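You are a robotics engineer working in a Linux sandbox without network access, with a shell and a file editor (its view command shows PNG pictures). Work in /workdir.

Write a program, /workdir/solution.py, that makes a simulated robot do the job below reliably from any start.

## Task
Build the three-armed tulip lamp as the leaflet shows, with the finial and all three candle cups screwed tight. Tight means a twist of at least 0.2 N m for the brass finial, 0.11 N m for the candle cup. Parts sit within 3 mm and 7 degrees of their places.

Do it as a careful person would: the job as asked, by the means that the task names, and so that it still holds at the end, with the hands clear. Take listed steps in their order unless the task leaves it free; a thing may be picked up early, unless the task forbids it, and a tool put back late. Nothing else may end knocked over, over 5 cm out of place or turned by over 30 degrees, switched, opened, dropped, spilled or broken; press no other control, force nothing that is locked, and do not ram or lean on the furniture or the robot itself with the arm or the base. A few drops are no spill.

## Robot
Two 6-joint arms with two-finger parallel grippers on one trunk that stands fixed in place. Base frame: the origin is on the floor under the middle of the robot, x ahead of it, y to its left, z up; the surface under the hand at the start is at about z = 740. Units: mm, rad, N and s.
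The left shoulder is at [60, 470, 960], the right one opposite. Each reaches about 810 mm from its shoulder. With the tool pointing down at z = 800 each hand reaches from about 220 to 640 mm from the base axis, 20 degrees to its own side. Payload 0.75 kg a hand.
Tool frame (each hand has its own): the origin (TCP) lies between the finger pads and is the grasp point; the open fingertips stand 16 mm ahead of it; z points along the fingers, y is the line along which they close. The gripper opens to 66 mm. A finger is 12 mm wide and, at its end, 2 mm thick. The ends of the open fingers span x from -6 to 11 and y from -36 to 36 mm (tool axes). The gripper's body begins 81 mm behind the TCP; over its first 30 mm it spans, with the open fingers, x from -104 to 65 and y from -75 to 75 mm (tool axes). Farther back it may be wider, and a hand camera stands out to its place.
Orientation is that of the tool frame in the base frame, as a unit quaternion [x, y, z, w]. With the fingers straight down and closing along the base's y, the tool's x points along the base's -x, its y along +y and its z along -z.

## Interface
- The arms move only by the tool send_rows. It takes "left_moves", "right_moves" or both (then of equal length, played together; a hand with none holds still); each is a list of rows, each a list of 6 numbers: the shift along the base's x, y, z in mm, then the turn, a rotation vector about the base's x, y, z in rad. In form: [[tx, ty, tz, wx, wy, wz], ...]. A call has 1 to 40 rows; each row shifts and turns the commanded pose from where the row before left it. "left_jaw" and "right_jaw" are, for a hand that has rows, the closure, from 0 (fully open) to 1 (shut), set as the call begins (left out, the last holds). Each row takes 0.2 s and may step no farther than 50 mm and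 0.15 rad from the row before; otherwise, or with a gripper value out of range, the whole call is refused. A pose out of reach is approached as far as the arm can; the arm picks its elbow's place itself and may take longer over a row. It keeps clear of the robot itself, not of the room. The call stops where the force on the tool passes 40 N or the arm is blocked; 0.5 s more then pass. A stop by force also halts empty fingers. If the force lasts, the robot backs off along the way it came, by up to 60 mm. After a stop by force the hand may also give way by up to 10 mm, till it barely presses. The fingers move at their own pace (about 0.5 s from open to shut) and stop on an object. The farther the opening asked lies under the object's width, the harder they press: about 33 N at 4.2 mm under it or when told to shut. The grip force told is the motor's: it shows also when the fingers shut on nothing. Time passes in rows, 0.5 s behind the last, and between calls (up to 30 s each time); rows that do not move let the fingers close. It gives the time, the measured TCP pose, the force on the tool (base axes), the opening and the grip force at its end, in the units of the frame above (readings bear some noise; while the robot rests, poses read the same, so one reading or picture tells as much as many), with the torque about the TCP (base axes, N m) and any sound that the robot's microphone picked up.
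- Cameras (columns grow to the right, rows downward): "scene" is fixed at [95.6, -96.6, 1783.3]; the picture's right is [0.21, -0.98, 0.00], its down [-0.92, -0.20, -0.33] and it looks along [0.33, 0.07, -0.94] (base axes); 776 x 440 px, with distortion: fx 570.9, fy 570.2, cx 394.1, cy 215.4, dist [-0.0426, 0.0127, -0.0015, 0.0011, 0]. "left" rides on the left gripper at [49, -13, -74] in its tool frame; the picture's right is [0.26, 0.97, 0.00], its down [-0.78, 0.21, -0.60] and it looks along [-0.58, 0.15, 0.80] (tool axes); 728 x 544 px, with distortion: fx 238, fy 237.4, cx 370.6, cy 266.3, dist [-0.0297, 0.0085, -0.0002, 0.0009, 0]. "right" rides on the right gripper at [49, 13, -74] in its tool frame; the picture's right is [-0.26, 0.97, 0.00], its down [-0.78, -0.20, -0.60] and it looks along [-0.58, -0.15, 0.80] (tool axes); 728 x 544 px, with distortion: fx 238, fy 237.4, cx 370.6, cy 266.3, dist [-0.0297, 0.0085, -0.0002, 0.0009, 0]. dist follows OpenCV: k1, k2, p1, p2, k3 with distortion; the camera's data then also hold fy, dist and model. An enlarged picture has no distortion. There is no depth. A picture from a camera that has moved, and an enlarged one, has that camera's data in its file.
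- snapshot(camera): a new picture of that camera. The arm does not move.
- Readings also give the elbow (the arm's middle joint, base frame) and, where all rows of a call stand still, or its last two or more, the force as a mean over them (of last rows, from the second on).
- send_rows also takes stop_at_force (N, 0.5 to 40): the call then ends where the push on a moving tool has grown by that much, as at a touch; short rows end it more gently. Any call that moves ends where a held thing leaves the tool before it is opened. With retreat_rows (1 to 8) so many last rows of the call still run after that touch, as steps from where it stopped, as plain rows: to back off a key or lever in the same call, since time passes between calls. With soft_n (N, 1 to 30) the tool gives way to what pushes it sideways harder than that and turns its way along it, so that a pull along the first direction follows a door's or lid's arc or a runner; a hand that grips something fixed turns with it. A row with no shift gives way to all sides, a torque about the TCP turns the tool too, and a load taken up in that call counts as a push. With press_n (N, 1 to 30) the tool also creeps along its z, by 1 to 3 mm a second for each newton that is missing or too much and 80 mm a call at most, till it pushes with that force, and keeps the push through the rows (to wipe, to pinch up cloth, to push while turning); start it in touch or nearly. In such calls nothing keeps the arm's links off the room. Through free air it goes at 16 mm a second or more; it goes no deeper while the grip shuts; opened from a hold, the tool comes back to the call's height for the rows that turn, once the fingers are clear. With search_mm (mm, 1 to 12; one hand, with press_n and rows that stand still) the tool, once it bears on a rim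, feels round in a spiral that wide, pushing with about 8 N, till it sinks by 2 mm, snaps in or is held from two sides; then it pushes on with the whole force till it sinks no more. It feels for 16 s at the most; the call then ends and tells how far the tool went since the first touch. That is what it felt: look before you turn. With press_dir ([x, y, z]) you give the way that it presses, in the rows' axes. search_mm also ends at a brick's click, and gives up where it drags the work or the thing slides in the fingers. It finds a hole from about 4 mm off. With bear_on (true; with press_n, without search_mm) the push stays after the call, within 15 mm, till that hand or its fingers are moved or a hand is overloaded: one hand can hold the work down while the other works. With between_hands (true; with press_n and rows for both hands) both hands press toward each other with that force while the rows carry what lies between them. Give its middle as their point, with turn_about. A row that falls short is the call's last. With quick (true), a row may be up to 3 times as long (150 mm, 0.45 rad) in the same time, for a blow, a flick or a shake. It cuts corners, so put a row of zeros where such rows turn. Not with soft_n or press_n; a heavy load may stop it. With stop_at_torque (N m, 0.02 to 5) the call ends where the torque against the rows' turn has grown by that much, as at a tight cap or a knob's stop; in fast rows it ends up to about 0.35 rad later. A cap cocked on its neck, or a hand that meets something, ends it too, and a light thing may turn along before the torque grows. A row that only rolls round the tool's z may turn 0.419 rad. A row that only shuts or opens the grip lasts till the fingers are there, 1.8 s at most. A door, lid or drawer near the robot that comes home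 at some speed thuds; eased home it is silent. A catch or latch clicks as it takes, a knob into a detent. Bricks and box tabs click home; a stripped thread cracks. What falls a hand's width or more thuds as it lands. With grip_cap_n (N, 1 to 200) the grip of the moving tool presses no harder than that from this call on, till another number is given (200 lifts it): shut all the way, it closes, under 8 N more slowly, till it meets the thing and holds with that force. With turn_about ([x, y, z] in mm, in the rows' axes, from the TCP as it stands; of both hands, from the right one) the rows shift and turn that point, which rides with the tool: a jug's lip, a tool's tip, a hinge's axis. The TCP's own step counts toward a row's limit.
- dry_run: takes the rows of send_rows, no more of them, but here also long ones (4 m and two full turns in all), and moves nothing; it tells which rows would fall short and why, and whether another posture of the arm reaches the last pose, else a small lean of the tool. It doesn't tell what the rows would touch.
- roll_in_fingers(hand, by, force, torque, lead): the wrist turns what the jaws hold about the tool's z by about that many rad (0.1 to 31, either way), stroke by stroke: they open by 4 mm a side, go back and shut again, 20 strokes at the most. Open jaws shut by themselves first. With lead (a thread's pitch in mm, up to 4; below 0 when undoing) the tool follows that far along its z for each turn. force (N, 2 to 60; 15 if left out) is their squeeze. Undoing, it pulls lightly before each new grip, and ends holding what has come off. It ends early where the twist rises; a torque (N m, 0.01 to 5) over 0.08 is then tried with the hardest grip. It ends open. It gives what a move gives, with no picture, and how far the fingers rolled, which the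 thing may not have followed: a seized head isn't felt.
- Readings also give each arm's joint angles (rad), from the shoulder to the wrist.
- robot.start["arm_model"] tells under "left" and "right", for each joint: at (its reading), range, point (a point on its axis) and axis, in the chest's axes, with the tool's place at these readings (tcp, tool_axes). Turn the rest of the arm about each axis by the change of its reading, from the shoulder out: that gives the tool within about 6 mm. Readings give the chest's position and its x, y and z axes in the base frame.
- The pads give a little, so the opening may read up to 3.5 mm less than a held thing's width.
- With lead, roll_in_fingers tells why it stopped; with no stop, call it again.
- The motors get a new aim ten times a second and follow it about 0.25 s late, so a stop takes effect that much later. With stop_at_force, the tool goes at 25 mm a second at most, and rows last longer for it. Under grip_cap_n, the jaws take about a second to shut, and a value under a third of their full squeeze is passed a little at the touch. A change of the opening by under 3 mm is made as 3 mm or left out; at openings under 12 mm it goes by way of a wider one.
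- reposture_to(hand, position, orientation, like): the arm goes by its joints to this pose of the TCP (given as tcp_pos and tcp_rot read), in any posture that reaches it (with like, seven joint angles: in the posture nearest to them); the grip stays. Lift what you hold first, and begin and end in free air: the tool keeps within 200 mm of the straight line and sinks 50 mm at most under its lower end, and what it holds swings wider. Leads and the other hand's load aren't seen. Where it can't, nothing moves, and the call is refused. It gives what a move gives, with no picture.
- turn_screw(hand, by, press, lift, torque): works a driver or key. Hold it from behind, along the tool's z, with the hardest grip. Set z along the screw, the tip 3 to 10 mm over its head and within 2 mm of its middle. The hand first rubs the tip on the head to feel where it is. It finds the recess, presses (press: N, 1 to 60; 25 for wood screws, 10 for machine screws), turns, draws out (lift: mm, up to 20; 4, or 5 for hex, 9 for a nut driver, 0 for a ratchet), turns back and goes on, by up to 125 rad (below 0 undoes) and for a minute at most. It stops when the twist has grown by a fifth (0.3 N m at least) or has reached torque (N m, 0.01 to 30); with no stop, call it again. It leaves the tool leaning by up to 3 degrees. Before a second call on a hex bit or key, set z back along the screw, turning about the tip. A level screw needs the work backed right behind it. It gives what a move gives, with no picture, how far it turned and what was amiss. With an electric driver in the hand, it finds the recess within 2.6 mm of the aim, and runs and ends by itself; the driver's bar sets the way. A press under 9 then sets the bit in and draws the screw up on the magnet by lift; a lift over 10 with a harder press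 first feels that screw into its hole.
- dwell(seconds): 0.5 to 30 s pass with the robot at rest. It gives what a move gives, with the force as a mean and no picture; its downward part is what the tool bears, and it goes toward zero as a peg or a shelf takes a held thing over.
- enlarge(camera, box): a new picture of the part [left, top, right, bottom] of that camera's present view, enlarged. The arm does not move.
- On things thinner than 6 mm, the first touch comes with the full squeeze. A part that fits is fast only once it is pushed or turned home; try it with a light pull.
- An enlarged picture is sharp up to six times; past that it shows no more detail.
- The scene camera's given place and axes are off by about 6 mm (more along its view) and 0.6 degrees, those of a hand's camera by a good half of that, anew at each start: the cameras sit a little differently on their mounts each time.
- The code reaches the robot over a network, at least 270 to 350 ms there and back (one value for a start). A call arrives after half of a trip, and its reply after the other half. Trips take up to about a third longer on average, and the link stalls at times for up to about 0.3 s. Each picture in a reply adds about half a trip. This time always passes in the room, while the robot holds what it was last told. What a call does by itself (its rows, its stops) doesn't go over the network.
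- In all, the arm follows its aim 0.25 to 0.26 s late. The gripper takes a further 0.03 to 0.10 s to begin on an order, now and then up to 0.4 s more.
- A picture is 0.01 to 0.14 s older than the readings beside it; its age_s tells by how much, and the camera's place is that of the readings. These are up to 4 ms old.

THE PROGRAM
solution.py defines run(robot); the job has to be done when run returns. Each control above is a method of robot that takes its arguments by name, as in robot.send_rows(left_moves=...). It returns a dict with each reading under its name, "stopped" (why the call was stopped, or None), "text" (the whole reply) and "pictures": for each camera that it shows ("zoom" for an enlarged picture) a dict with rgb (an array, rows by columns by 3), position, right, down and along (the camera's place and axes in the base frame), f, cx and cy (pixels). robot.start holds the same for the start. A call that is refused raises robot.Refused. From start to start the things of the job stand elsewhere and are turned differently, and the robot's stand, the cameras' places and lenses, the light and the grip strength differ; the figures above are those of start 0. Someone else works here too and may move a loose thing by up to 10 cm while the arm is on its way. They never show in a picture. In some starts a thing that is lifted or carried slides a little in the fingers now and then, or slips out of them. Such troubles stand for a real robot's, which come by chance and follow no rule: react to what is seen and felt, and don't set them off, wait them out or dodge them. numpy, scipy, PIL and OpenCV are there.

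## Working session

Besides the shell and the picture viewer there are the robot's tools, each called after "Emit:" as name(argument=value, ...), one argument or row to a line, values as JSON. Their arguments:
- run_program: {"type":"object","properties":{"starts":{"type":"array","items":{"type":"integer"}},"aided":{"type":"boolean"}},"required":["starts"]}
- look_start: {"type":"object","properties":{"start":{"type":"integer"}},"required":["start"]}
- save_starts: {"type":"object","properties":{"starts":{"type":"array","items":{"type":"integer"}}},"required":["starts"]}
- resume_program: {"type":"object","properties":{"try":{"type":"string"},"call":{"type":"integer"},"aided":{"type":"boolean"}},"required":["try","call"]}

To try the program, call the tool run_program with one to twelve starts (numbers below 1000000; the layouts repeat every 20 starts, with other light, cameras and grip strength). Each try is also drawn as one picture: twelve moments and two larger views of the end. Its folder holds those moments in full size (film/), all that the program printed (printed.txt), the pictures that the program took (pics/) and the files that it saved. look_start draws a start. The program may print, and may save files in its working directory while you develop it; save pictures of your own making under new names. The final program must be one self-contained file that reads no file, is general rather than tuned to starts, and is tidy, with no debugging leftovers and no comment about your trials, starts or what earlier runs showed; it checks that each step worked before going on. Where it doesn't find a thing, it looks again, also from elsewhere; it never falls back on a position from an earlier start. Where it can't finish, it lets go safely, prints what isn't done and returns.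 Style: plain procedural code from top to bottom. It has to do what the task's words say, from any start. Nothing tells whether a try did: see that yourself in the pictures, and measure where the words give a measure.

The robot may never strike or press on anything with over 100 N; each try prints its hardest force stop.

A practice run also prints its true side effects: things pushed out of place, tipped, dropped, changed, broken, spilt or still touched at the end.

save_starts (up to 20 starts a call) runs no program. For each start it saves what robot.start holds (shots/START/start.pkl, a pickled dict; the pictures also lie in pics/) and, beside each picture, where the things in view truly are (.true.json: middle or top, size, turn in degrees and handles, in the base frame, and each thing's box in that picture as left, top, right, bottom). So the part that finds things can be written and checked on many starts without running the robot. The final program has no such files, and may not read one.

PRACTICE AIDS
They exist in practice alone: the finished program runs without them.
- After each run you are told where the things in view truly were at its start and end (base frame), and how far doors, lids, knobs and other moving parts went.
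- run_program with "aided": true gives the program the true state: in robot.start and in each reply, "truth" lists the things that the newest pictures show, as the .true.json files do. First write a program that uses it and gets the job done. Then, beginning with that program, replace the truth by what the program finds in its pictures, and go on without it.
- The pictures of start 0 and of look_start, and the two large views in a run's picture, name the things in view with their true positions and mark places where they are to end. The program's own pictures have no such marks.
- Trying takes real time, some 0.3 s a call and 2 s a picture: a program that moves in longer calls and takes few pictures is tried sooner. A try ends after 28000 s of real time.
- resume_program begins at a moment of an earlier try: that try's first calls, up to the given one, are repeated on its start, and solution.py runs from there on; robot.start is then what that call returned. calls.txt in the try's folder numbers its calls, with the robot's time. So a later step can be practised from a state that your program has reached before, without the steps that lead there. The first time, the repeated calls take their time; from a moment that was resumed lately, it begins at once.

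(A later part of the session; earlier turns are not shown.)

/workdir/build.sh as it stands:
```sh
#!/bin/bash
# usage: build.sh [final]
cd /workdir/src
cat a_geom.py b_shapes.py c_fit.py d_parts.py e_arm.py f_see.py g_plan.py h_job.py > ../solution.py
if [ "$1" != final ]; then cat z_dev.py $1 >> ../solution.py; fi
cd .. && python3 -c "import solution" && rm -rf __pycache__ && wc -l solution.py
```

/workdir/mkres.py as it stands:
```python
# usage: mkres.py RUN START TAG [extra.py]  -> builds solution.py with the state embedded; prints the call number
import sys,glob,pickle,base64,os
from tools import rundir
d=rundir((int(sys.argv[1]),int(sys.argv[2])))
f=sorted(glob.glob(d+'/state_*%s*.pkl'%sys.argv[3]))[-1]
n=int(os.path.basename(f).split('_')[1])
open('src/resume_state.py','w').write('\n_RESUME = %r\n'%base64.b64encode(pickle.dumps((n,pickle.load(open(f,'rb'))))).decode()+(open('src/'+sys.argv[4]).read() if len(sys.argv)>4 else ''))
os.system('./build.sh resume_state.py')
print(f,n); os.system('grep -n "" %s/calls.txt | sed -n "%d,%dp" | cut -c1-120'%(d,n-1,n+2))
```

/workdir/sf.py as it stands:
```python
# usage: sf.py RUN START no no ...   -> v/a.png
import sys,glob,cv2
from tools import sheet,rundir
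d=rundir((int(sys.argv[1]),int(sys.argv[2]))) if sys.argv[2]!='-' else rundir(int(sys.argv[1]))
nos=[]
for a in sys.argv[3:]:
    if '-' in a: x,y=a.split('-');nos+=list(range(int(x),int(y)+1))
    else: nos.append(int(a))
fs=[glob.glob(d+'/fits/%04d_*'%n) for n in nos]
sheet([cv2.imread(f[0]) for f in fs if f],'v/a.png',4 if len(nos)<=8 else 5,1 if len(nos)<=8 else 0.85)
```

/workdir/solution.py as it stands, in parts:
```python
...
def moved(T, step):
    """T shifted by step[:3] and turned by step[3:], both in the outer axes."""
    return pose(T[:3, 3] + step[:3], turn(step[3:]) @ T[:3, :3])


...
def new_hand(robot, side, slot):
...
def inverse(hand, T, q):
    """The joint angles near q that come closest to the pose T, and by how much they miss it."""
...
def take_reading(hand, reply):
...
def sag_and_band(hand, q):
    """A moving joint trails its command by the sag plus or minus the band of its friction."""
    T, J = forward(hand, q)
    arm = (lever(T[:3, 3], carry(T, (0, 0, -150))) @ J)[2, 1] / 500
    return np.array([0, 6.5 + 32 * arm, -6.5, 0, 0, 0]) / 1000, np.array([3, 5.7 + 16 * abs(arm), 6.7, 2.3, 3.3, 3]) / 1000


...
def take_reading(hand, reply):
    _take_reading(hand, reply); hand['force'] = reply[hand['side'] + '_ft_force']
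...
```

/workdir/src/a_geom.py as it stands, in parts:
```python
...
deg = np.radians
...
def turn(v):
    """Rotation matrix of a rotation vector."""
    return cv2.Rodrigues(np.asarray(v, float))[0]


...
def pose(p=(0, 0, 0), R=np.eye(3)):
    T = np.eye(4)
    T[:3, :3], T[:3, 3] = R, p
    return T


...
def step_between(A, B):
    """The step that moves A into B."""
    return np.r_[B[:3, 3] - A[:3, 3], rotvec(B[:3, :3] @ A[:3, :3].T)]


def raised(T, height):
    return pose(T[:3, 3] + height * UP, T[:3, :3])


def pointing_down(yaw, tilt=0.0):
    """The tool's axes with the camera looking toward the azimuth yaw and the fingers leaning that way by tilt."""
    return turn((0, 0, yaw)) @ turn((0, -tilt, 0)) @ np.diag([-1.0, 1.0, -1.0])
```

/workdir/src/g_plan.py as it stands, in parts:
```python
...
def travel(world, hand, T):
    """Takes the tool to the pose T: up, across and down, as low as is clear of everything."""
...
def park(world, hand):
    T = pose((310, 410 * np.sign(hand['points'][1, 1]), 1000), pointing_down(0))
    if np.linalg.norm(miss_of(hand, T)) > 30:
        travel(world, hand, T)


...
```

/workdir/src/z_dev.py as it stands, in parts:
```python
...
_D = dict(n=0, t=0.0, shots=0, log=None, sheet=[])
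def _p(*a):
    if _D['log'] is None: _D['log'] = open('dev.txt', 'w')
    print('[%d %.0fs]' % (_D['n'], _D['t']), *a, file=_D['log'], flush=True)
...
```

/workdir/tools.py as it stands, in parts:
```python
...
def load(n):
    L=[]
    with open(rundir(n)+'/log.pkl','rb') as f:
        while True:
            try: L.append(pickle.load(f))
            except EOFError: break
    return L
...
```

```bash
cd /workdir && python3 - <<'EOF'
from tools import *
for st,side,a,b in ((3,'right',186,193),(9,'left',371,379)):
    for n,name,kw,r in load((18,st)):
        if a<=n<=b and name=='send_rows':
            R=Rot.from_quat(r[side+'_tcp_rot']).as_matrix()
            print(st,n,r[side+'_tcp_pos'],'x',R[:,0].round(2),'z',R[:,2].round(2),r[side+'_joint angles'],r[side+'_grip_width'])
EOF
awk -F'[][ ]' '$2>=88 && $2<=112' runs/018_start9/dev.txt | grep -v "review" | cut -c1-130
```

```text
3 188 [211.5, -471.8, 825.5] x [-1.    0.07 -0.  ] z [ 0.    0.02 -1.  ] [-0.038, -0.295, 0.0, 2.789, 0.033, 0.644, 0.0] 44.6
3 189 [211.4, -472.0, 824.4] x [-1.    0.06  0.  ] z [ 0.    0.02 -1.  ] [-0.04, -0.288, 0.0, 2.789, 0.033, 0.641, -0.002] 44.6
3 190 [211.0, -472.0, 824.3] x [-1.    0.06  0.  ] z [ 0.    0.02 -1.  ] [-0.04, -0.286, 0.0, 2.789, 0.033, 0.641, -0.003] 44.6
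3 191 [210.8, -472.1, 824.0] x [-1.    0.06  0.  ] z [ 0.    0.02 -1.  ] [-0.04, -0.286, 0.0, 2.789, 0.033, 0.641, -0.003] 44.6
3 192 [210.6, -472.1, 824.0] x [-1.    0.07  0.  ] z [-0.    0.02 -1.  ] [-0.04, -0.286, 0.0, 2.791, 0.033, 0.642, -0.003] 44.6
3 193 [209.8, -472.3, 823.7] x [-1.    0.06  0.  ] z [-0.    0.02 -1.  ] [-0.047, -0.286, 0.0, 2.793, 0.038, 0.641, -0.019] 0.0
9 372 [208.3, 189.7, 830.4] x [-0.  1.  0.] z [ 0.01  0.   -1.  ] [1.087, 0.168, 0.0, 2.206, -0.007, 0.768, -0.478] 30.8
9 373 [208.6, 188.9, 818.4] x [0.01 1.   0.  ] z [ 0.  0. -1.] [1.087, 0.202, 0.0, 2.211, -0.007, 0.73, -0.485] 30.8
9 374 [208.5, 189.3, 818.1] x [0.01 1.   0.  ] z [ 0.  0. -1.] [1.087, 0.202, 0.0, 2.213, -0.007, 0.73, -0.485] 30.8
9 375 [208.3, 189.8, 817.6] x [0.01 1.   0.01] z [ 0.    0.01 -1.  ] [1.087, 0.202, 0.0, 2.215, -0.007, 0.728, -0.485] 30.8
9 376 [208.2, 190.4, 817.4] x [0.01 1.   0.01] z [ 0.    0.01 -1.  ] [1.087, 0.202, 0.0, 2.215, -0.007, 0.73, -0.487] 30.8
9 377 [208.9, 190.6, 817.4] x [0.01 1.   0.  ] z [ 0.  0. -1.] [1.086, 0.202, 0.0, 2.215, -0.01, 0.728, -0.485] 8.2
9 379 [209.0, 190.7, 833.1] x [ 0.01  1.   -0.  ] z [ 0.01 -0.   -1.  ] [1.084, 0.157, 0.0, 2.21, -0.01, 0.771, -0.489] 0.0
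[88 194s]    fit#163 88 bead check_grip z2.6 sh0.59 n223 su1.6 (-0.11 0.02 -0.51)(-3 18 -1)
[88 194s]    fit#164 88 bead check_grip z2.6 sh0.59 n223 su0.6 (-0.40 -0.21 -0.50)(-12 28 0)
[89 196s]       TRUTH turquoise bead (259 -273 761) yaw -58.0 tilt 0
[89 196s]   move r 3 touch (259.8 -270.9 771.6) miss (1.46 0.53 2.70)(9 -3 2) F (-0 -0 -11)
[90 198s]       TRUTH turquoise bead (259 -272 773) yaw -58.0 tilt 0
[90 198s]   move r 3 touch (259.8 -270.9 781.6) miss (1.76 -0.66 0.98)(3 -1 1) F (0 2 -9)
[91 200s]       TRUTH turquoise bead (258 -273 785) yaw -58.0 tilt 0
[91 200s]   move r 4 touch (259.8 -270.9 793.6) miss (2.63 0.22 0.86)(5 -3 -0) F (-0 1 -10)
[92 200s]    fit#165 92 bead check_grip z2.6 sh0.62 n224 su1.2 (0.15 -0.21 -0.42)(-7 8 0)
[92 200s]    fit#166 92 bead check_grip z2.6 sh0.63 n225 su0.6 (0.13 -0.29 -0.45)(-9 10 1)
[93 208s]       TRUTH turquoise bead (283 -10 907) yaw 17.0 tilt 1
[93 208s]   move r 31 free (281.7 -2.5 911.9) miss (0.23 2.79 -1.41)(5 3 -3) F (-7 -15 -3)
[94 208s]    fit#167 94 bead check_grip z2.6 sh0.63 n225 su1.9 (0.02 0.30 -0.28)(10 7 -0)
[94 208s]    fit#168 94 bead check_grip z2.6 sh0.62 n223 su1.0 (-0.01 0.45 -0.26)(16 8 -1)
[95 208s]    fit#169 95 foot look_at_lamp z4.1 sh0.66 n459 su1.6 (0.64 -0.06 -1.53)(-5 -5 0)
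[95 208s]    fit#170 95 foot look_at_lamp z4.1 sh0.66 n459 su1.6 (0.65 -0.06 -1.55)(-5 -6 -0)
[96 212s]       TRUTH turquoise bead (275 -26 894) yaw 18.0 tilt 0
[96 212s]   move r 3 free (276.6 -21.9 912.0) miss (2.72 -0.80 10.71)(13 -8 -3) F (6 12 3)
[97 214s]       TRUTH turquoise bead (278 -27 895) yaw 17.0 tilt 1
[97 214s]   move r 2 free (276.6 -21.9 896.5) miss (0.40 0.23 -5.58)(-2 2 3) F (8 18 -0)
[98 216s]       TRUTH turquoise bead (278 -27 891) yaw 17.0 tilt 2
[98 216s]   move r 3 touch (276.6 -21.9 895.7) miss (-0.32 0.32 -2.55)(-7 7 4) F (-1 -1 2)
[99 219s]       TRUTH turquoise bead (279 -25 889) yaw 17.0 tilt 2
[99 219s]   move r 4 touch (276.6 -21.9 889.2) miss (-0.96 -0.95 -7.14)(-15 11 3) F (2 3 5)
[100 219s]    fit#171 100 bead check_grip z2.6 sh0.59 n225 su1.2 (-0.01 0.20 -0.13)(8 5 -0)
[100 219s]    fit#172 100 bead check_grip z2.6 sh0.60 n224 su0.8 (0.01 0.37 -0.14)(14 5 -1)
[100 219s] REACHED bead 0 74.4 (1.83 -0.70 74.22)(-6 -16 -3)
[101 221s]       TRUTH turquoise bead (278 -26 898) yaw 17.0 tilt 1
[101 221s]   move r 2 touch (276.6 -21.9 906.0) miss (0.22 -0.44 1.25)(-3 3 3) F (-2 -2 -9)
[102 223s]       TRUTH turquoise bead (284 -7 913) yaw 17.0 tilt 2
[102 223s]   move r 3 free (281.7 -2.6 912.1) miss (-0.60 -0.21 -8.16)(-14 10 -1) F (-9 -20 -4)
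[103 223s]    fit#173 103 bead check_grip z2.6 sh0.58 n225 su1.3 (0.06 0.23 -0.09)(10 2 -0)
[103 223s]    fit#174 103 bead check_grip z2.6 sh0.58 n223 su0.8 (0.10 0.37 -0.12)(15 1 -1)
[104 223s]    fit#175 104 foot look_at_lamp z4.1 sh0.66 n486 su1.0 (0.40 -0.16 -0.69)(-4 -4 -0)
[104 223s]    fit#176 104 foot look_at_lamp z4.1 sh0.66 n486 su1.0 (0.40 -0.16 -0.69)(-4 -4 -0)
[105 226s]       TRUTH turquoise bead (280 -28 899) yaw 17.0 tilt 1
[105 226s]   move r 3 free (276.6 -21.9 912.1) miss (-1.82 0.95 6.10)(10 -4 -1) F (5 11 2)
[106 228s]       TRUTH turquoise bead (278 -27 894) yaw 17.0 tilt 1
[106 228s]   move r 2 free (276.6 -21.9 901.6) miss (0.03 -0.01 0.64)(-1 1 6) F (10 18 -0)
[107 230s]   move r 2 free (276.6 -21.9 896.6) miss (-0.11 0.22 -4.05)(-1 1 -1) F (1 3 3)
[108 233s]       TRUTH turquoise bead (278 -26 890) yaw 17.0 tilt 2
[108 233s]   move r 3 touch (276.6 -21.9 894.3) miss (-0.14 -0.34 -2.49)(-7 4 -2) F (2 5 5)
[109 235s]       TRUTH turquoise bead (277 -27 885) yaw 17.0 tilt 2
[109 235s]   move r 4 touch (276.6 -21.9 888.0) miss (0.38 0.02 -3.52)(-10 7 -2) F (3 2 5)
[110 238s]       TRUTH turquoise bead (277 -26 880) yaw 17.0 tilt 1
[110 238s]   move r 4 touch (276.6 -21.9 881.7) miss (0.21 -0.49 -5.44)(-9 6 1) F (0 -2 6)
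[111 238s]    fit#177 111 bead check_grip z2.6 sh0.55 n220 su3.1 (-0.39 0.14 -0.03)(7 32 0)
[111 238s]    fit#178 111 bead check_grip z2.6 sh0.56 n219 su0.5 (-0.63 0.07 -0.06)(5 43 -0)
[111 238s] REACHED bead 1 65.1 (1.11 0.00 65.12)(-3 -2 1)
[112 240s]       TRUTH turquoise bead (278 -25 898) yaw 17.0 tilt 1
[112 240s]   move r 4 touch (276.6 -21.9 906.1) miss (0.33 -1.49 0.58)(-4 2 -1) F (-2 -2 -9)
```

View /workdir/runs/018_start9/film.png

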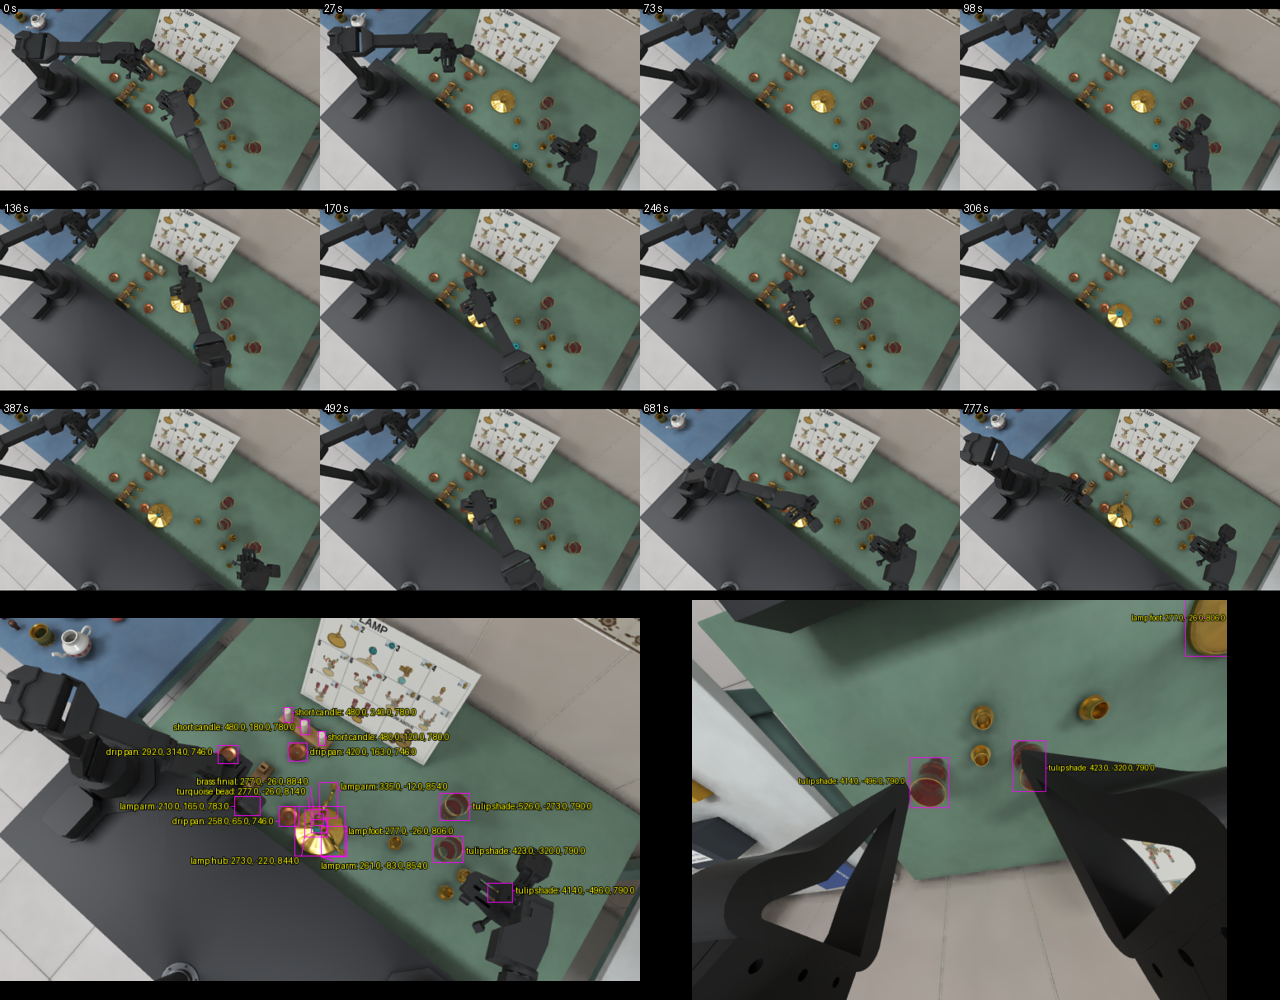

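```bash
cd /workdir && cat > lag.py <<'EOF'
import sys,pickle
from tools import *
import solution as S
def trace(run,st,side):
    start=pickle.load(open('shots/%d/start.pkl'%(st%20),'rb')) if st<20 else None
    class Rb: pass
    rb=Rb(); rb.start=start
    hand=S.new_hand(rb,side,slice(0,15))
    C=hand['rest'].copy(); qc=hand['q'].copy(); out=[]; q=hand['q'].copy()
    for n,name,kw,r in load((run,st)):
        if name!='send_rows' or side+'_moves' not in kw: continue
        way=np.zeros(6); path=[]
        for row in kw[side+'_moves']:
            C=S.moved(C,np.array(row)); q2=S.inverse(hand,C,qc)[0]; path.append(q2-qc); qc=q2
        S.take_reading(hand,r)
        odd=r['stopped'] or any('out of reach' in k for k in r)
        if odd: break
        out.append(dict(n=n,qc=qc.copy(),q=hand['q'].copy(),dq=hand['q']-q,dc=np.sum(path,0),rows=len(path),w=hand['width'],sb=S.sag_and_band(hand,hand['q'])))
        q=hand['q'].copy()
    return out
if __name__=='__main__':
    run,st,side,a,b=int(sys.argv[1]),int(sys.argv[2]),sys.argv[3],int(sys.argv[4]),int(sys.argv[5])
    for o in trace(run,st,side):
        if a<=o['n']<=b: print(o['n'],'%2d'%o['rows'],'q',o['q'][:3].round(2),'dc',(o['dc']*1000)[:5].round().astype(int),'dq',(o['dq']*1000)[:5].round().astype(int),'lag-sag',((o['qc']-o['q']-o['sb'][0])*1000)[:5].round(1),'band',(o['sb'][1]*1000)[1].round())
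EOF
python3 lag.py 18 9 right 84 135; grep friction runs/018*/dev.txt | cut -c1-200
```

```text
84  7 q [0.75 0.25 2.39] dc [  4  22   5   4 -29] dq [  2  23   8   0 -38] lag-sag [ 6.3 46.1 -5.6 -8.8 -1.2] band 15.0
85  6 q [0.75 0.27 2.39] dc [ -1  17  -9   3 -13] dq [  1  16   1  -1 -19] lag-sag [  4.2  46.5 -15.8  -5.5   5. ] band 15.0
86  6 q [0.75 0.29 2.39] dc [ -2  18  -9   2 -13] dq [ -6  22  -4  19 -10] lag-sag [  8.7  41.6 -20.2 -22.    1.8] band 15.0
87  1 q [0.75 0.29 2.38] dc [0 0 0 0 0] dq [ 0  1 -5 -2  4] lag-sag [  8.7  40.5 -15.7 -20.   -1.8] band 15.0
89  4 q [0.75 0.27 2.38] dc [ -1 -54  -5   0  47] dq [  5 -26  -1 -11  35] lag-sag [  2.2  12.1 -19.2  -9.1  10. ] band 15.0
90  4 q [0.75 0.22 2.38] dc [ -1 -35  -1   4  35] dq [  2 -41  -1   5  36] lag-sag [ -0.4  18.9 -19.5 -10.9   9.1] band 15.0
91  5 q [0.75 0.18 2.38] dc [  0 -40  -4   0  44] dq [  0 -42  -1  -1  46] lag-sag [ -0.2  20.8 -21.7  -9.9   7.4] band 15.0
93 32 q [1.11 0.59 1.19] dc [  369   405 -1173   -20   756] dq [  355   409 -1189    -6   772] lag-sag [ 13.8  32.   -6.3 -23.8  -8.2] band 22.0
96  4 q [1.11 0.54 1.31] dc [ -7 -63 135   4 -68] dq [  0 -46 123   2 -67] lag-sag [  7.3  13.3   6.  -22.6  -9.2] band 22.0
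97  6 q [1.1  0.53 1.33] dc [ -4 -32  24  -5 -36] dq [ -4 -13  19  -2 -24] lag-sag [  7.1  -6.5  11.3 -25.1 -21.1] band 21.0
98  7 q [1.1  0.53 1.35] dc [-1 33  4  4 -9] dq [ -1   0  13  -2 -20] lag-sag [  7.1  25.9   2.2 -19.3 -10.3] band 21.0
99  8 q [1.1  0.53 1.35] dc [  1   7  10   0 -17] dq [  0   1   6   0 -16] lag-sag [  8.1  32.4   6.9 -19.3 -12.1] band 21.0
101  3 q [1.1  0.53 1.33] dc [ -1 -42 -43   0  53] dq [  1  -3 -25   2  42] lag-sag [  5.9  -7.3 -10.9 -20.9  -1. ] band 21.0
102  4 q [1.11 0.58 1.19] dc [  10   88 -133   -2   66] dq [   7   48 -135   -3   72] lag-sag [  8.9  33.9  -9.5 -20.3  -6.2] band 22.0
105  4 q [1.1  0.54 1.31] dc [ -9 -55 140  -5 -60] dq [-11 -41 120  -1 -51] lag-sag [ 10.9  19.   10.2 -23.7 -15.3] band 22.0
106  6 q [1.11 0.53 1.33] dc [  5 -28  20   3 -28] dq [  4  -3  23   1 -32] lag-sag [ 12.2  -5.7   7.4 -21.3 -12. ] band 21.0
107  6 q [1.1  0.53 1.34] dc [ -1  32   6  -1 -11] dq [ 0  0  1  0 -1] lag-sag [ 11.4  26.5  12.  -22.1 -21.8] band 21.0
108  7 q [1.11 0.53 1.35] dc [  0   6   6   0 -11] dq [  0   1  12   0 -20] lag-sag [ 11.   32.    6.5 -22.  -13.3] band 21.0
109  8 q [1.11 0.54 1.36] dc [  0   7   9   0 -17] dq [  1   1  16  -1 -21] lag-sag [  9.9  38.   -0.4 -21.   -8.6] band 21.0
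110  8 q [1.11 0.54 1.37] dc [ -1   7   1   1 -17] dq [ 0  8  2  0 -9] lag-sag [  8.8  37.8  -1.6 -20.2 -16.7] band 21.0
112  5 q [1.11 0.53 1.32] dc [  0 -57 -45   1  73] dq [  1 -13 -43   2  62] lag-sag [  8.4  -6.8  -4.  -21.1  -5.5] band 21.0
113  4 q [1.11 0.58 1.21] dc [   9   87 -122    1   54] dq [   6   45 -117    1   56] lag-sag [ 11.8  35.5  -9.1 -21.2  -7.5] band 22.0
116  4 q [1.11 0.52 1.34] dc [ -9 -65 147  -5 -70] dq [ -6 -52 136  -2 -66] lag-sag [  8.9  21.2   1.8 -23.9 -11.4] band 21.0
117  7 q [1.11 0.52 1.35] dc [ -1   4  20   3 -37] dq [ -1   0  13   0 -33] lag-sag [  8.8  25.1   8.7 -20.6 -15.7] band 21.0
118  3 q [1.11 0.52 1.32] dc [  1 -46 -38   1  49] dq [  1  -9 -30   2  46] lag-sag [  9.1 -11.6   0.6 -22.  -12.9] band 21.0
119  6 q [1.11 0.51 1.35] dc [ -1  35  31  -4 -27] dq [  0  -1  22  -2 -25] lag-sag [  8.4  24.2   8.7 -23.9 -14.4] band 21.0
120  6 q [1.1  0.52 1.36] dc [  0   6   7   3 -12] dq [  0   1  12  -1 -15] lag-sag [  8.5  29.7   3.1 -20.  -11.3] band 21.0
121  6 q [1.1  0.52 1.37] dc [  1   9   4   1 -11] dq [  0   0   7   1 -11] lag-sag [  9.3  38.4   0.1 -19.9 -11. ] band 21.0
122  7 q [1.1  0.52 1.37] dc [  0   9 -12   0  -6] dq [ 0  8 -1  0 -6] lag-sag [  9.8  39.4 -10.3 -19.6 -10.4] band 21.0
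123  8 q [1.1  0.53 1.37] dc [  0   8  22   0 -17] dq [  0   8   7   3 -13] lag-sag [  9.6  38.8   4.8 -22.2 -14.1] band 21.0
124  8 q [1.1  0.54 1.38] dc [  0   8   9  -3 -17] dq [  0  12   7   0 -13] lag-sag [  9.6  34.4   7.1 -25.6 -17.2] band 21.0
125  7 q [1.11 0.55 1.39] dc [  0   8   8   0 -17] dq [  0   5  10  -3 -16] lag-sag [  9.2  37.1   5.5 -23.1 -17.9] band 21.0
126  8 q [1.1  0.56 1.4 ] dc [  0   8   8   3 -16] dq [  0  10   8   0 -16] lag-sag [  9.3  35.9   5.9 -19.7 -18. ] band 21.0
127  7 q [1.11 0.57 1.4 ] dc [  0   9   7   0 -16] dq [  0   9   6   0 -13] lag-sag [  8.9  35.5   7.2 -19.8 -20.8] band 21.0
128  7 q [1.1  0.58 1.41] dc [ -1   9   7   0 -16] dq [ -1   8   6   1 -13] lag-sag [  8.8  35.9   8.5 -21.1 -23.7] band 21.0
129  8 q [1.1  0.59 1.42] dc [  1   9   6  -2 -16] dq [  0  10   7   1 -17] lag-sag [ 10.4  35.1   7.8 -24.3 -22.5] band 21.0
130  7 q [1.1  0.59 1.43] dc [  1  10   6  -2 -15] dq [  0   7  10   0 -21] lag-sag [ 11.5  37.4   3.  -26.3 -16.9] band 21.0
131  7 q [1.1  0.61 1.43] dc [  0  10   6   0 -16] dq [  0  13   3   0 -12] lag-sag [ 11.6  33.9   6.5 -26.6 -20.5] band 21.0
132  7 q [1.1  0.62 1.43] dc [  0  10   5   0 -15] dq [ -1  11   5   1 -16] lag-sag [ 12.1  33.4   6.2 -28.2 -19.7] band 21.0
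133  7 q [1.1  0.63 1.44] dc [  0  10   4   0 -15] dq [  0   7  10   0 -20] lag-sag [ 12.4  36.4   0.7 -28.5 -13.9] band 21.0
134  7 q [1.1  0.63 1.45] dc [  0  11   4   0 -15] dq [  0   8   3   0 -11] lag-sag [ 12.8  38.7   2.1 -28.7 -17.9] band 21.0
runs/018_start0/dev.txt:[65 148s] left error (-2 -2 10 -30 -21 -35) (-4.3 -2.5 2.4) (0.21 0.36 -0.18)(-1 -1 0) friction (1.00 1.01 1.11 0.96 0.96 0.86) mount (4.69 -0.24 -2.91)(-1 3 -2)
runs/018_start0/dev.txt:[65 148s] right error (8 6 -8 -11 -55 74) (-8.1 -8.6 -0.1) (0.06 -0.18 0.25)(-1 -1 -0) friction (0.82 1.01 1.23 0.92 0.91 0.97) mount (1.06 4.00 0.18)(-0 0 6)
runs/018_start0/dev.txt:[396 831s] left error (-1 4 6 -30 -18 -34) (-5.2 -10.9 2.5) (-0.02 0.14 0.33)(-1 -2 -0) friction (0.86 1.00 1.45 1.05 1.38 0.89) mount (4.69 -0.24 -2.91)(-1 3 -2)
runs/018_start0/dev.txt:[396 831s] right error (13 8 -6 -13 -59 75) (-6.5 -7.9 1.3) (-0.23 0.17 -0.42)(-3 3 -2) friction (0.80 1.02 0.60 0.94 1.10 0.95) mount (1.06 4.00 0.18)(-0 0 6)
runs/018_start3/dev.txt:[78 149s] left error (0 2 5 22 -11 -8) (1.8 4.1 3.7) (-0.10 -0.29 0.12)(1 0 1) friction (0.90 1.17 1.43 1.05 1.24 0.89) mount (0.86 1.75 2.75)(-1 0 -4)
runs/018_start3/dev.txt:[78 149s] right error (-1 5 -7 -32 6 -31) (-6.6 3.4 -0.2) (-0.33 0.14 -0.18)(-0 -2 0) friction (0.83 0.99 1.06 1.10 0.86 0.53) mount (2.25 -2.11 -2.51)(-2 -1 -2)
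runs/018_start3/dev.txt:[194 384s] left error (4 4 1 22 -7 -8) (3.1 2.7 2.6) (-0.23 -0.22 0.14)(1 -0 1) friction (0.90 1.17 1.43 1.05 1.24 0.89) mount (0.86 1.75 2.75)(-1 0 -4)
runs/018_start3/dev.txt:[194 384s] right error (2 2 -8 -32 9 -30) (-6.2 2.9 -1.4) (-0.24 0.12 -0.22)(2 -2 -0) friction (0.49 1.20 1.05 0.71 0.87 1.19) mount (2.25 -2.11 -2.51)(-2 -1 -2)
runs/018_start6/dev.txt:[59 112s] left error (7 5 -12 -86 -3 74) (-16.1 -4.4 -3.2) (-0.23 -0.10 0.28)(-1 -1 1) friction (0.95 1.10 1.43 1.00 1.20 0.90) mount (0.08 -3.07 3.40)(2 3 0)
runs/018_start6/dev.txt:[59 112s] right error (0 -2 -0 41 26 29) (8.0 -4.9 -0.7) (-0.31 -0.15 0.07)(0 -2 0) friction (0.79 1.11 1.51 0.77 1.37 0.67) mount (-1.01 -0.45 -4.37)(-0 -1 4)
runs/018_start6/dev.txt:[447 886s] left error (11 12 -14 -86 -7 79) (-15.4 -5.5 -1.0) (0.09 0.52 0.07)(-1 1 -1) friction (0.67 0.91 1.36 0.62 1.65 0.66) mount (0.08 -3.07 3.40)(2 3 0)
runs/018_start6/dev.txt:[447 886s] right error (3 1 2 40 23 30) (8.3 -3.6 0.5) (0.09 0.40 0.14)(1 -2 -2) friction (0.73 0.82 0.82 0.45 0.90 0.59) mount (-1.01 -0.45 -4.37)(-0 -1 4)
runs/018_start9/dev.txt:[53 117s] left error (0 5 4 9 2 -11) (2.0 0.5 3.8) (-0.21 0.24 -0.18)(-0 -1 0) friction (0.96 1.04 1.21 1.04 1.17 0.86) mount (-0.47 1.55 2.69)(1 1 -6)
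runs/018_start9/dev.txt:[53 117s] right error (-3 7 -7 -49 26 6) (-6.7 7.9 0.1) (0.29 -0.15 0.11)(-1 0 -1) friction (0.89 1.08 1.66 0.87 1.29 0.80) mount (0.76 -1.87 2.43)(2 -1 -1)
runs/018_start9/dev.txt:[379 777s] left error (8 5 1 7 6 -11) (6.0 2.9 1.9) (-0.08 0.68 0.29)(0 -0 -1) friction (0.77 1.29 1.00 1.30 1.32 1.01) mount (-0.47 1.55 2.69)(1 1 -6)
runs/018_start9/dev.txt:[379 777s] right error (3 -1 -6 -46 29 2) (-4.5 5.3 -1.5) (0.37 0.24 -0.77)(1 0 -2) friction (0.41 0.93 0.82 0.71 0.66 0.40) mount (0.76 -1.87 2.43)(2 -1 -1)
```

```bash
cd /workdir && cat > src/x3.py <<'EOF'
def _ok(hand, T):
    step = step_between(hand['command'], raised(T, 120))
    rows = [step.round(4).tolist(), [0, 0, -120.0, 0, 0, 0]]
    r = hand['robot']._r.dry_run(**{hand['side'] + '_moves': rows})
    if 'shown' not in _D: _D['shown'] = 1; _p(r)
    return r['text']
def _resumed(world):
    import re
    for side, y, z in (('right', -473, 772), ('right', -300, 765), ('left', 186, 795), ('left', 60, 795), ('left', 60, 752)):
        hand = world['hands'][side]
        travel(world, hand, pose((300, y, 950), pointing_down(0)))
        for x in (190, 200, 210, 220, 235):
            for lean in (0, 10, 20):
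                out = []
                for yaw in (0, 45, 90, -45, -90):
                    R = turn((0, deg(lean), 0)) @ pointing_down(deg(yaw))
                    t = _ok(hand, pose((x, y, z), R))
                    m = re.findall(r'row 2[^;]*?short by ([\d.]+) mm', t) or re.findall(r'short by ([\d.]+) mm', t)
                    out.append((('B' if 'body' in t else 'R') + m[-1]) if m else '-')
                    if m and _D.setdefault('eg', 0) < 2: _D['eg'] += 1; _p(t)
                _p('DRY', side, y, z, 'x', x, 'lean', lean, out)
        park(world, hand)
EOF
python3 mkres.py 18 9 survey x3.py
```

```text
1658 solution.py
52:52 117.4 s send_rows
53:53 117.7 s snapshot
54:54 121.8 s send_rows
55:55 127.8 s send_rows
/workdir/runs/018_start9/state_0053_survey.pkl 53
```

Emit:
resume_program(
  try="018_start9",
  call=53,
)

```text
start 9: the program ran to its end; ended at 278 s after 385 calls; force stops 0; side effects: none; picture: runs/019_start9/film.png
truly, at the start (base frame, mm): lamp foot middle [417.0, -79.0, 806.0], turned -87.0 degrees; turquoise bead middle [261.0, -274.0, 754.0], turned -58.0 degrees; lamp hub middle [227.0, -383.0, 756.0], turned -124.0 degrees; lamp arm middle [210.0, 165.0, 782.0], turned -90.0 degrees; drip pan middle [269.0, 45.0, 746.0], turned -113.0 degrees; short candle middle [480.0, 240.0, 780.0], turned -90.0 degrees; tulip shade middle [526.0, -273.0, 790.0], turned -118.0 degrees; lamp arm middle [265.0, 165.0, 782.0], turned -90.0 degrees; drip pan middle [420.0, 163.0, 746.0], turned -92.0 degrees; short candle middle [480.0, 180.0, 780.0], turned -90.0 degrees; tulip shade middle [423.0, -320.0, 790.0], turned -108.0 degrees; lamp arm middle [320.0, 165.0, 782.0], turned -90.0 degrees; drip pan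 middle [292.0, 314.0, 746.0], turned -84.0 degrees; short candle middle [480.0, 120.0, 780.0], turned -90.0 degrees; tulip shade middle [414.0, -496.0, 790.0], turned -97.0 degrees; brass finial middle [281.0, -461.0, 764.0], turned -105.0 degrees
truly, at the end (base frame, mm): lamp foot middle [417.0, -79.0, 806.0], turned -87.0 degrees; turquoise bead middle [261.0, -274.0, 754.0], turned -58.0 degrees; lamp hub middle [227.0, -383.0, 756.0], turned -124.0 degrees; lamp arm middle [210.0, 165.0, 782.0], turned -90.0 degrees; drip pan middle [269.0, 45.0, 746.0], turned -113.0 degrees; short candle middle [480.0, 240.0, 780.0], turned -90.0 degrees; tulip shade middle [526.0, -273.0, 790.0], turned -118.0 degrees; lamp arm middle [265.0, 165.0, 782.0], turned -90.0 degrees; drip pan middle [420.0, 163.0, 746.0], turned -92.0 degrees; short candle middle [480.0, 180.0, 780.0], turned -90.0 degrees; tulip shade middle [423.0, -320.0, 790.0], turned -108.0 degrees; lamp arm middle [320.0, 165.0, 782.0], turned -90.0 degrees; drip pan middle [292.0, 314.0, 746.0], turned -84.0 degrees; short candle middle [480.0, 120.0, 780.0], turned -90.0 degrees; tulip shade middle [414.0, -496.0, 790.0], turned -97.0 degrees; brass finial middle [281.0, -461.0, 764.0], turned -105.0 degrees
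missing {} t 277.8 calls 63 cpu 2
```

```bash
cd /workdir && grep -v "loose\|move " runs/019*/dev.txt | cut -c1-900 | sed 's/^\[[^]]*\] //; s/[\x27,]//g' | head -90
```

```text
{stopped: None text: "right hand would fall short: row 2 (row 2: the arm would meet the robots body; short by 79.0 mm and 0.0 rad; no clear posture reaches the last pose from here; it does with the tool turned by [0.0 0.524 0.0] rad about the base axes)" right hand would fall short: "row 2 (row 2: the arm would meet the robots body; short by 79.0 mm and 0.0 rad; no clear posture reaches the last pose from here; it does with the tool turned by [0.0 0.524 0.0] rad about the base axes)" pictures: {}}
right hand would fall short: row 2 (row 2: the arm would meet the robots body; short by 79.0 mm and 0.0 rad; no clear posture reaches the last pose from here; it does with the tool turned by [0.0 0.524 0.0] rad about the base axes)
right hand would fall short: row 1 2 (row 1: the arm would meet the robots body; short by 7.0 mm and 0.035 rad; no clear posture reaches the last pose from here)
DRY right -473 772 x 190 lean 0 [B79.0 B7.0 B12.0 B10.0 B11.0]
DRY right -473 772 x 190 lean 10 [B54.0 B7.0 B12.0 B10.0 B11.0]
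DRY right -473 772 x 190 lean 20 [B78.0 B6.0 B10.0 B9.0 B9.0]
DRY right -473 772 x 200 lean 0 [B66.0 B114.0 B121.0 B119.0 B120.0]
DRY right -473 772 x 200 lean 10 [B43.0 B114.0 B121.0 B120.0 B120.0]
DRY right -473 772 x 200 lean 20 [- B111.0 B120.0 B120.0 B118.0]
DRY right -473 772 x 210 lean 0 [B56.0 B91.0 B105.0 B97.0 B105.0]
DRY right -473 772 x 210 lean 10 [B24.0 B72.0 B92.0 B77.0 B90.0]
DRY right -473 772 x 210 lean 20 [- B68.0 B67.0 B68.0 B67.0]
DRY right -473 772 x 220 lean 0 [B43.0 B72.0 B84.0 B78.0 B84.0]
DRY right -473 772 x 220 lean 10 [- B36.0 B51.0 B49.0 B47.0]
DRY right -473 772 x 220 lean 20 [- - B5.0 - -]
DRY right -473 772 x 235 lean 0 [- B22.0 B45.0 B21.0 B47.0]
DRY right -473 772 x 235 lean 10 [- - - - -]
DRY right -473 772 x 235 lean 20 [- - - - -]
DRY right -300 765 x 190 lean 0 [B65.0 B89.0 B87.0 B89.0 B87.0]
DRY right -300 765 x 190 lean 10 [B36.0 B84.0 B80.0 B84.0 B80.0]
DRY right -300 765 x 190 lean 20 [B84.0 B79.0 B74.0 B79.0 B74.0]
DRY right -300 765 x 200 lean 0 [B31.0 B89.0 B87.0 B89.0 B87.0]
DRY right -300 765 x 200 lean 10 [- B84.0 B80.0 B84.0 B80.0]
DRY right -300 765 x 200 lean 20 [- B78.0 B74.0 B78.0 B74.0]
DRY right -300 765 x 210 lean 0 [- B77.0 B87.0 B77.0 B86.0]
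DRY right -300 765 x 210 lean 10 [- B79.0 B80.0 B79.0 B80.0]
DRY right -300 765 x 210 lean 20 [- B74.0 B74.0 B74.0 B74.0]
DRY right -300 765 x 220 lean 0 [- B56.0 B64.0 B56.0 B63.0]
DRY right -300 765 x 220 lean 10 [- B41.0 B52.0 B40.0 B51.0]
DRY right -300 765 x 220 lean 20 [- - B7.0 - B4.0]
DRY right -300 765 x 235 lean 0 [- B28.0 B28.0 B28.0 B28.0]
DRY right -300 765 x 235 lean 10 [- - - - -]
DRY right -300 765 x 235 lean 20 [- - - - -]
DRY left 186 795 x 190 lean 0 [B43.0 B58.0 B57.0 B58.0 B57.0]
DRY left 186 795 x 190 lean 10 [B56.0 B55.0 B51.0 B55.0 B51.0]
DRY left 186 795 x 190 lean 20 [B56.0 B50.0 B45.0 B50.0 B45.0]
DRY left 186 795 x 200 lean 0 [- B58.0 B57.0 B58.0 B57.0]
DRY left 186 795 x 200 lean 10 [- B54.0 B51.0 B55.0 B51.0]
DRY left 186 795 x 200 lean 20 [- B50.0 B45.0 B50.0 B45.0]
DRY left 186 795 x 210 lean 0 [- B51.0 B57.0 B52.0 B57.0]
DRY left 186 795 x 210 lean 10 [- B52.0 B51.0 B52.0 B51.0]
DRY left 186 795 x 210 lean 20 [- B46.0 B45.0 B46.0 B45.0]
DRY left 186 795 x 220 lean 0 [- B31.0 B36.0 B31.0 B37.0]
DRY left 186 795 x 220 lean 10 [- B14.0 B28.0 B15.0 B28.0]
DRY left 186 795 x 220 lean 20 [- - - - B6.0]
DRY left 186 795 x 235 lean 0 [- - B5.0 - B6.0]
DRY left 186 795 x 235 lean 10 [- - - - -]
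DRY left 186 795 x 235 lean 20 [- - - - -]
DRY left 60 795 x 190 lean 0 [B30.0 B58.0 B57.0 B58.0 B57.0]
DRY left 60 795 x 190 lean 10 [- B55.0 B51.0 B55.0 B51.0]
DRY left 60 795 x 190 lean 20 [B54.0 B50.0 B45.0 B50.0 B45.0]
DRY left 60 795 x 200 lean 0 [- B58.0 B57.0 B58.0 B57.0]
DRY left 60 795 x 200 lean 10 [- B54.0 B51.0 B54.0 B51.0]
DRY left 60 795 x 200 lean 20 [- B50.0 B45.0 B50.0 B45.0]
DRY left 60 795 x 210 lean 0 [- B46.0 B56.0 B46.0 B56.0]
DRY left 60 795 x 210 lean 10 [- B43.0 B51.0 B43.0 B51.0]
DRY left 60 795 x 210 lean 20 [- B45.0 B45.0 B45.0 B45.0]
DRY left 60 795 x 220 lean 0 [- B24.0 B30.0 B26.0 B31.0]
DRY left 60 795 x 220 lean 10 [- - B18.0 B5.0 B18.0]
DRY left 60 795 x 220 lean 20 [- - - - -]
DRY left 60 795 x 235 lean 0 [- - - - -]
DRY left 60 795 x 235 lean 10 [- - - - -]
DRY left 60 795 x 235 lean 20 [- - - - -]
DRY left 60 752 x 190 lean 0 [B82.0 B102.0 B101.0 B102.0 B101.0]
DRY left 60 752 x 190 lean 10 [B72.0 B99.0 B95.0 B99.0 B95.0]
DRY left 60 752 x 190 lean 20 [B96.0 B94.0 B89.0 B94.0 B89.0]
DRY left 60 752 x 200 lean 0 [B45.0 B102.0 B101.0 B102.0 B101.0]
DRY left 60 752 x 200 lean 10 [B7.0 B97.0 B95.0 B97.0 B95.0]
DRY left 60 752 x 200 lean 20 [- B94.0 B89.0 B94.0 B89.0]
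DRY left 60 752 x 210 lean 0 [B16.0 B94.0 B101.0 B94.0 B101.0]
DRY left 60 752 x 210 lean 10 [B7.0 B95.0 B95.0 B95.0 B95.0]
DRY left 60 752 x 210 lean 20 [- B90.0 B89.0 B90.0 B89.0]
DRY left 60 752 x 220 lean 0 [B16.0 B71.0 B79.0 B71.0 B79.0]
DRY left 60 752 x 220 lean 10 [B6.0 B54.0 B67.0 B55.0 B68.0]
DRY left 60 752 x 220 lean 20 [- - B17.0 - B16.0]
DRY left 60 752 x 235 lean 0 [B12.0 B42.0 B44.0 B42.0 B41.0]
DRY left 60 752 x 235 lean 10 [- - - - -]
DRY left 60 752 x 235 lean 20 [- - - - -]
left error (0 5 4 9 2 -11) (2.0 0.5 3.8) (-0.21 0.24 -0.18)(-0 -1 0) friction (0.76 1.01 1.13 0.99 1.06 0.62) mount (-0.47 1.55 2.69)(1 1 -6)
right error (-3 7 -7 -49 26 6) (-6.7 7.9 0.1) (0.29 -0.15 0.11)(-1 0 -1) friction (0.62 1.06 1.36 0.93 1.23 0.77) mount (0.76 -1.87 2.43)(2 -1 -1)
```

```bash
cd /workdir && grep "finial" runs/018_start0/dev.txt | grep fit | cut -c1-110 | awk 'NR%3==0' | head -30; grep "finial" runs/018_start9/dev.txt | grep fit | cut -c1-110 | tail -4
```

```text
[48 110s]    fit#89 48 finial confirm z1.0 sh0.49 n139 su1.7 (-5.35 12.02 38.01)(19 10 2)
[50 110s]    fit#95 50 finial confirm z4.8 sh0.21 n188 su1.1 (-5.57 2.35 4.41)(-7 12 -1)
[55 122s]    fit#111 55 finial confirm z1.0 sh0.80 n162 su0.4 (-0.11 -5.25 -9.21)(-2 9 -0)
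[139 309s]    fit#165 139 finial review z1.0 sh0.70 n169 su1.2 (-0.04 -0.50 -2.19)(17 7 -0)
[185 401s]    fit#194 185 finial check_grip z2.8 sh0.42 n166 su0.7 (0.07 0.03 0.41)(0 4 0)
[189 407s]    fit#197 189 finial check_grip z2.8 sh0.43 n160 su3.1 (-0.06 0.96 -10.43)(45 5 -0)
[200 435s]    fit#203 200 finial check_grip z3.1 sh0.40 n160 su0.6 (-0.36 0.20 0.91)(2 -1 0)
[215 470s]    fit#212 215 finial look_at_lamp z3.0 sh0.47 n171 su1.1 (-0.02 -0.06 1.15)(-0 4 -0)
[242 536s]    fit#224 242 finial look_at_lamp z3.1 sh0.30 n128 su0.7 (-0.03 -0.10 -0.35)(-1 5 0)
[270 594s]    fit#236 270 finial look_at_lamp z3.3 sh0.30 n130 su0.8 (0.11 -0.11 -0.90)(3 0 -0)
[295 634s]    fit#243 295 finial look_at_lamp z4.1 sh0.27 n127 su0.6 (-0.01 -1.05 -0.40)(3 -3 0)
[294 612s]    fit#271 294 finial look_at_lamp z4.1 sh0.31 n109 su1.1 (-0.18 -0.28 -0.80)(3 -5 0)
[294 612s]    fit#272 294 finial look_at_lamp z4.1 sh0.32 n108 su0.6 (-0.25 -0.44 -0.85)(-0 -4 -0)
[328 681s]    fit#289 328 finial review z1.0 sh0.43 n108 su0.7 (-0.01 0.23 -1.70)(-4 8 -0)
[366 754s]    fit#307 366 finial review z1.0 sh0.37 n108 su1.3 (0.25 1.06 -1.90)(4 -4 0)
```

```bash
cd /workdir && python3 sf.py 18 0 112 192 194 197 203 212 236 243 && cat rp.py
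```

```text
# offline replay of fits
from tools import *
from dev import loadpic
import sys,functools
exec(''.join(open('/workdir/src/'+n+'.py').read() for n in ('a_geom','b_shapes','c_fit','d_parts','e_arm','f_see','g_plan','h_job')))
@functools.lru_cache(None)
def fits(run):
    L={}
    with open(rundir(run)+'/fits.pkl','rb') as f:
        while True:
            try: e=pickle.load(f);e['run']=run;L[e['no']]=e
            except EOFError: break
    return L
@functools.lru_cache(None)
def names(run): return sorted([os.path.basename(f)[:-4] for f in pics(run) if not os.path.basename(f).startswith('000_')],key=lambda n:int(n.split('_')[0]))
def viewof(e): return view_of(loadpic(e['run'],names(e['run'])[e['index']-1]),e['gains'])
def othersof(e): return scenery(*e['scene'])
def refit(e,v=None,doubt=None):
    p=PARTS[e['kind']];return best_fit(v or viewof(e),p['items'],p['middle'],e['expected'],e['doubt'] if doubt is None else doubt,othersof(e))
def fmt(v): return '('+' '.join('%.2f'%x for x in v[:3])+')('+' '.join('%.0f'%(x*1000) for x in v[3:])+')'
def over(view,items,T,others,label='',size=440,pad=20):
    im=np.clip(view['image'][...,::-1],0,255).astype(np.uint8)
    d=drawn(view,items,T,others)
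    if not d: return cv2.resize(im,(size,size*3//4))
    uv=np.vstack([project(view,carry(T,X)) for _,X,_,_ in d])
    lo=np.maximum(uv.min(0)-pad,0).astype(int);hi=np.minimum(uv.max(0)+pad,view['size']).astype(int)
    k=size/(hi-lo).max();im=cv2.resize(im[lo[1]:hi[1],lo[0]:hi[0]],None,fx=k,fy=k,interpolation=cv2.INTER_CUBIC)
    for m,X,N,outer in d:
        uv=project(view,carry(T,X));o,s=edges_across(view,m,uv,unit((N@T[:3,:3].T)[:,:2]),outer,3)
        for p,g in zip(uv,(s*np.exp(-0.5*(o/1.2)**2)).max(1)):
            cv2.circle(im,tuple(int(x) for x in np.rint(((p-lo+0.5)*k-0.5)*16)),15,(255,0,0) if g>0.2 else (0,0,255),-1,cv2.LINE_AA,4)
    out=np.zeros((size,size,3),np.uint8);im=im[::-1,::-1][:size,:size];out[:im.shape[0],:im.shape[1]]=im
    cv2.putText(out,label,(2,13),0,0.45,(0,255,255),1);return out
def showfits(run,nos,out='v/a.png',cols=5,scale=0.9):
    fs=[glob.glob(rundir(run)+'/fits/%04d_*'%n) for n in nos]
    sheet([cv2.imread(f[0]) for f in fs if f],out,cols,scale)
```

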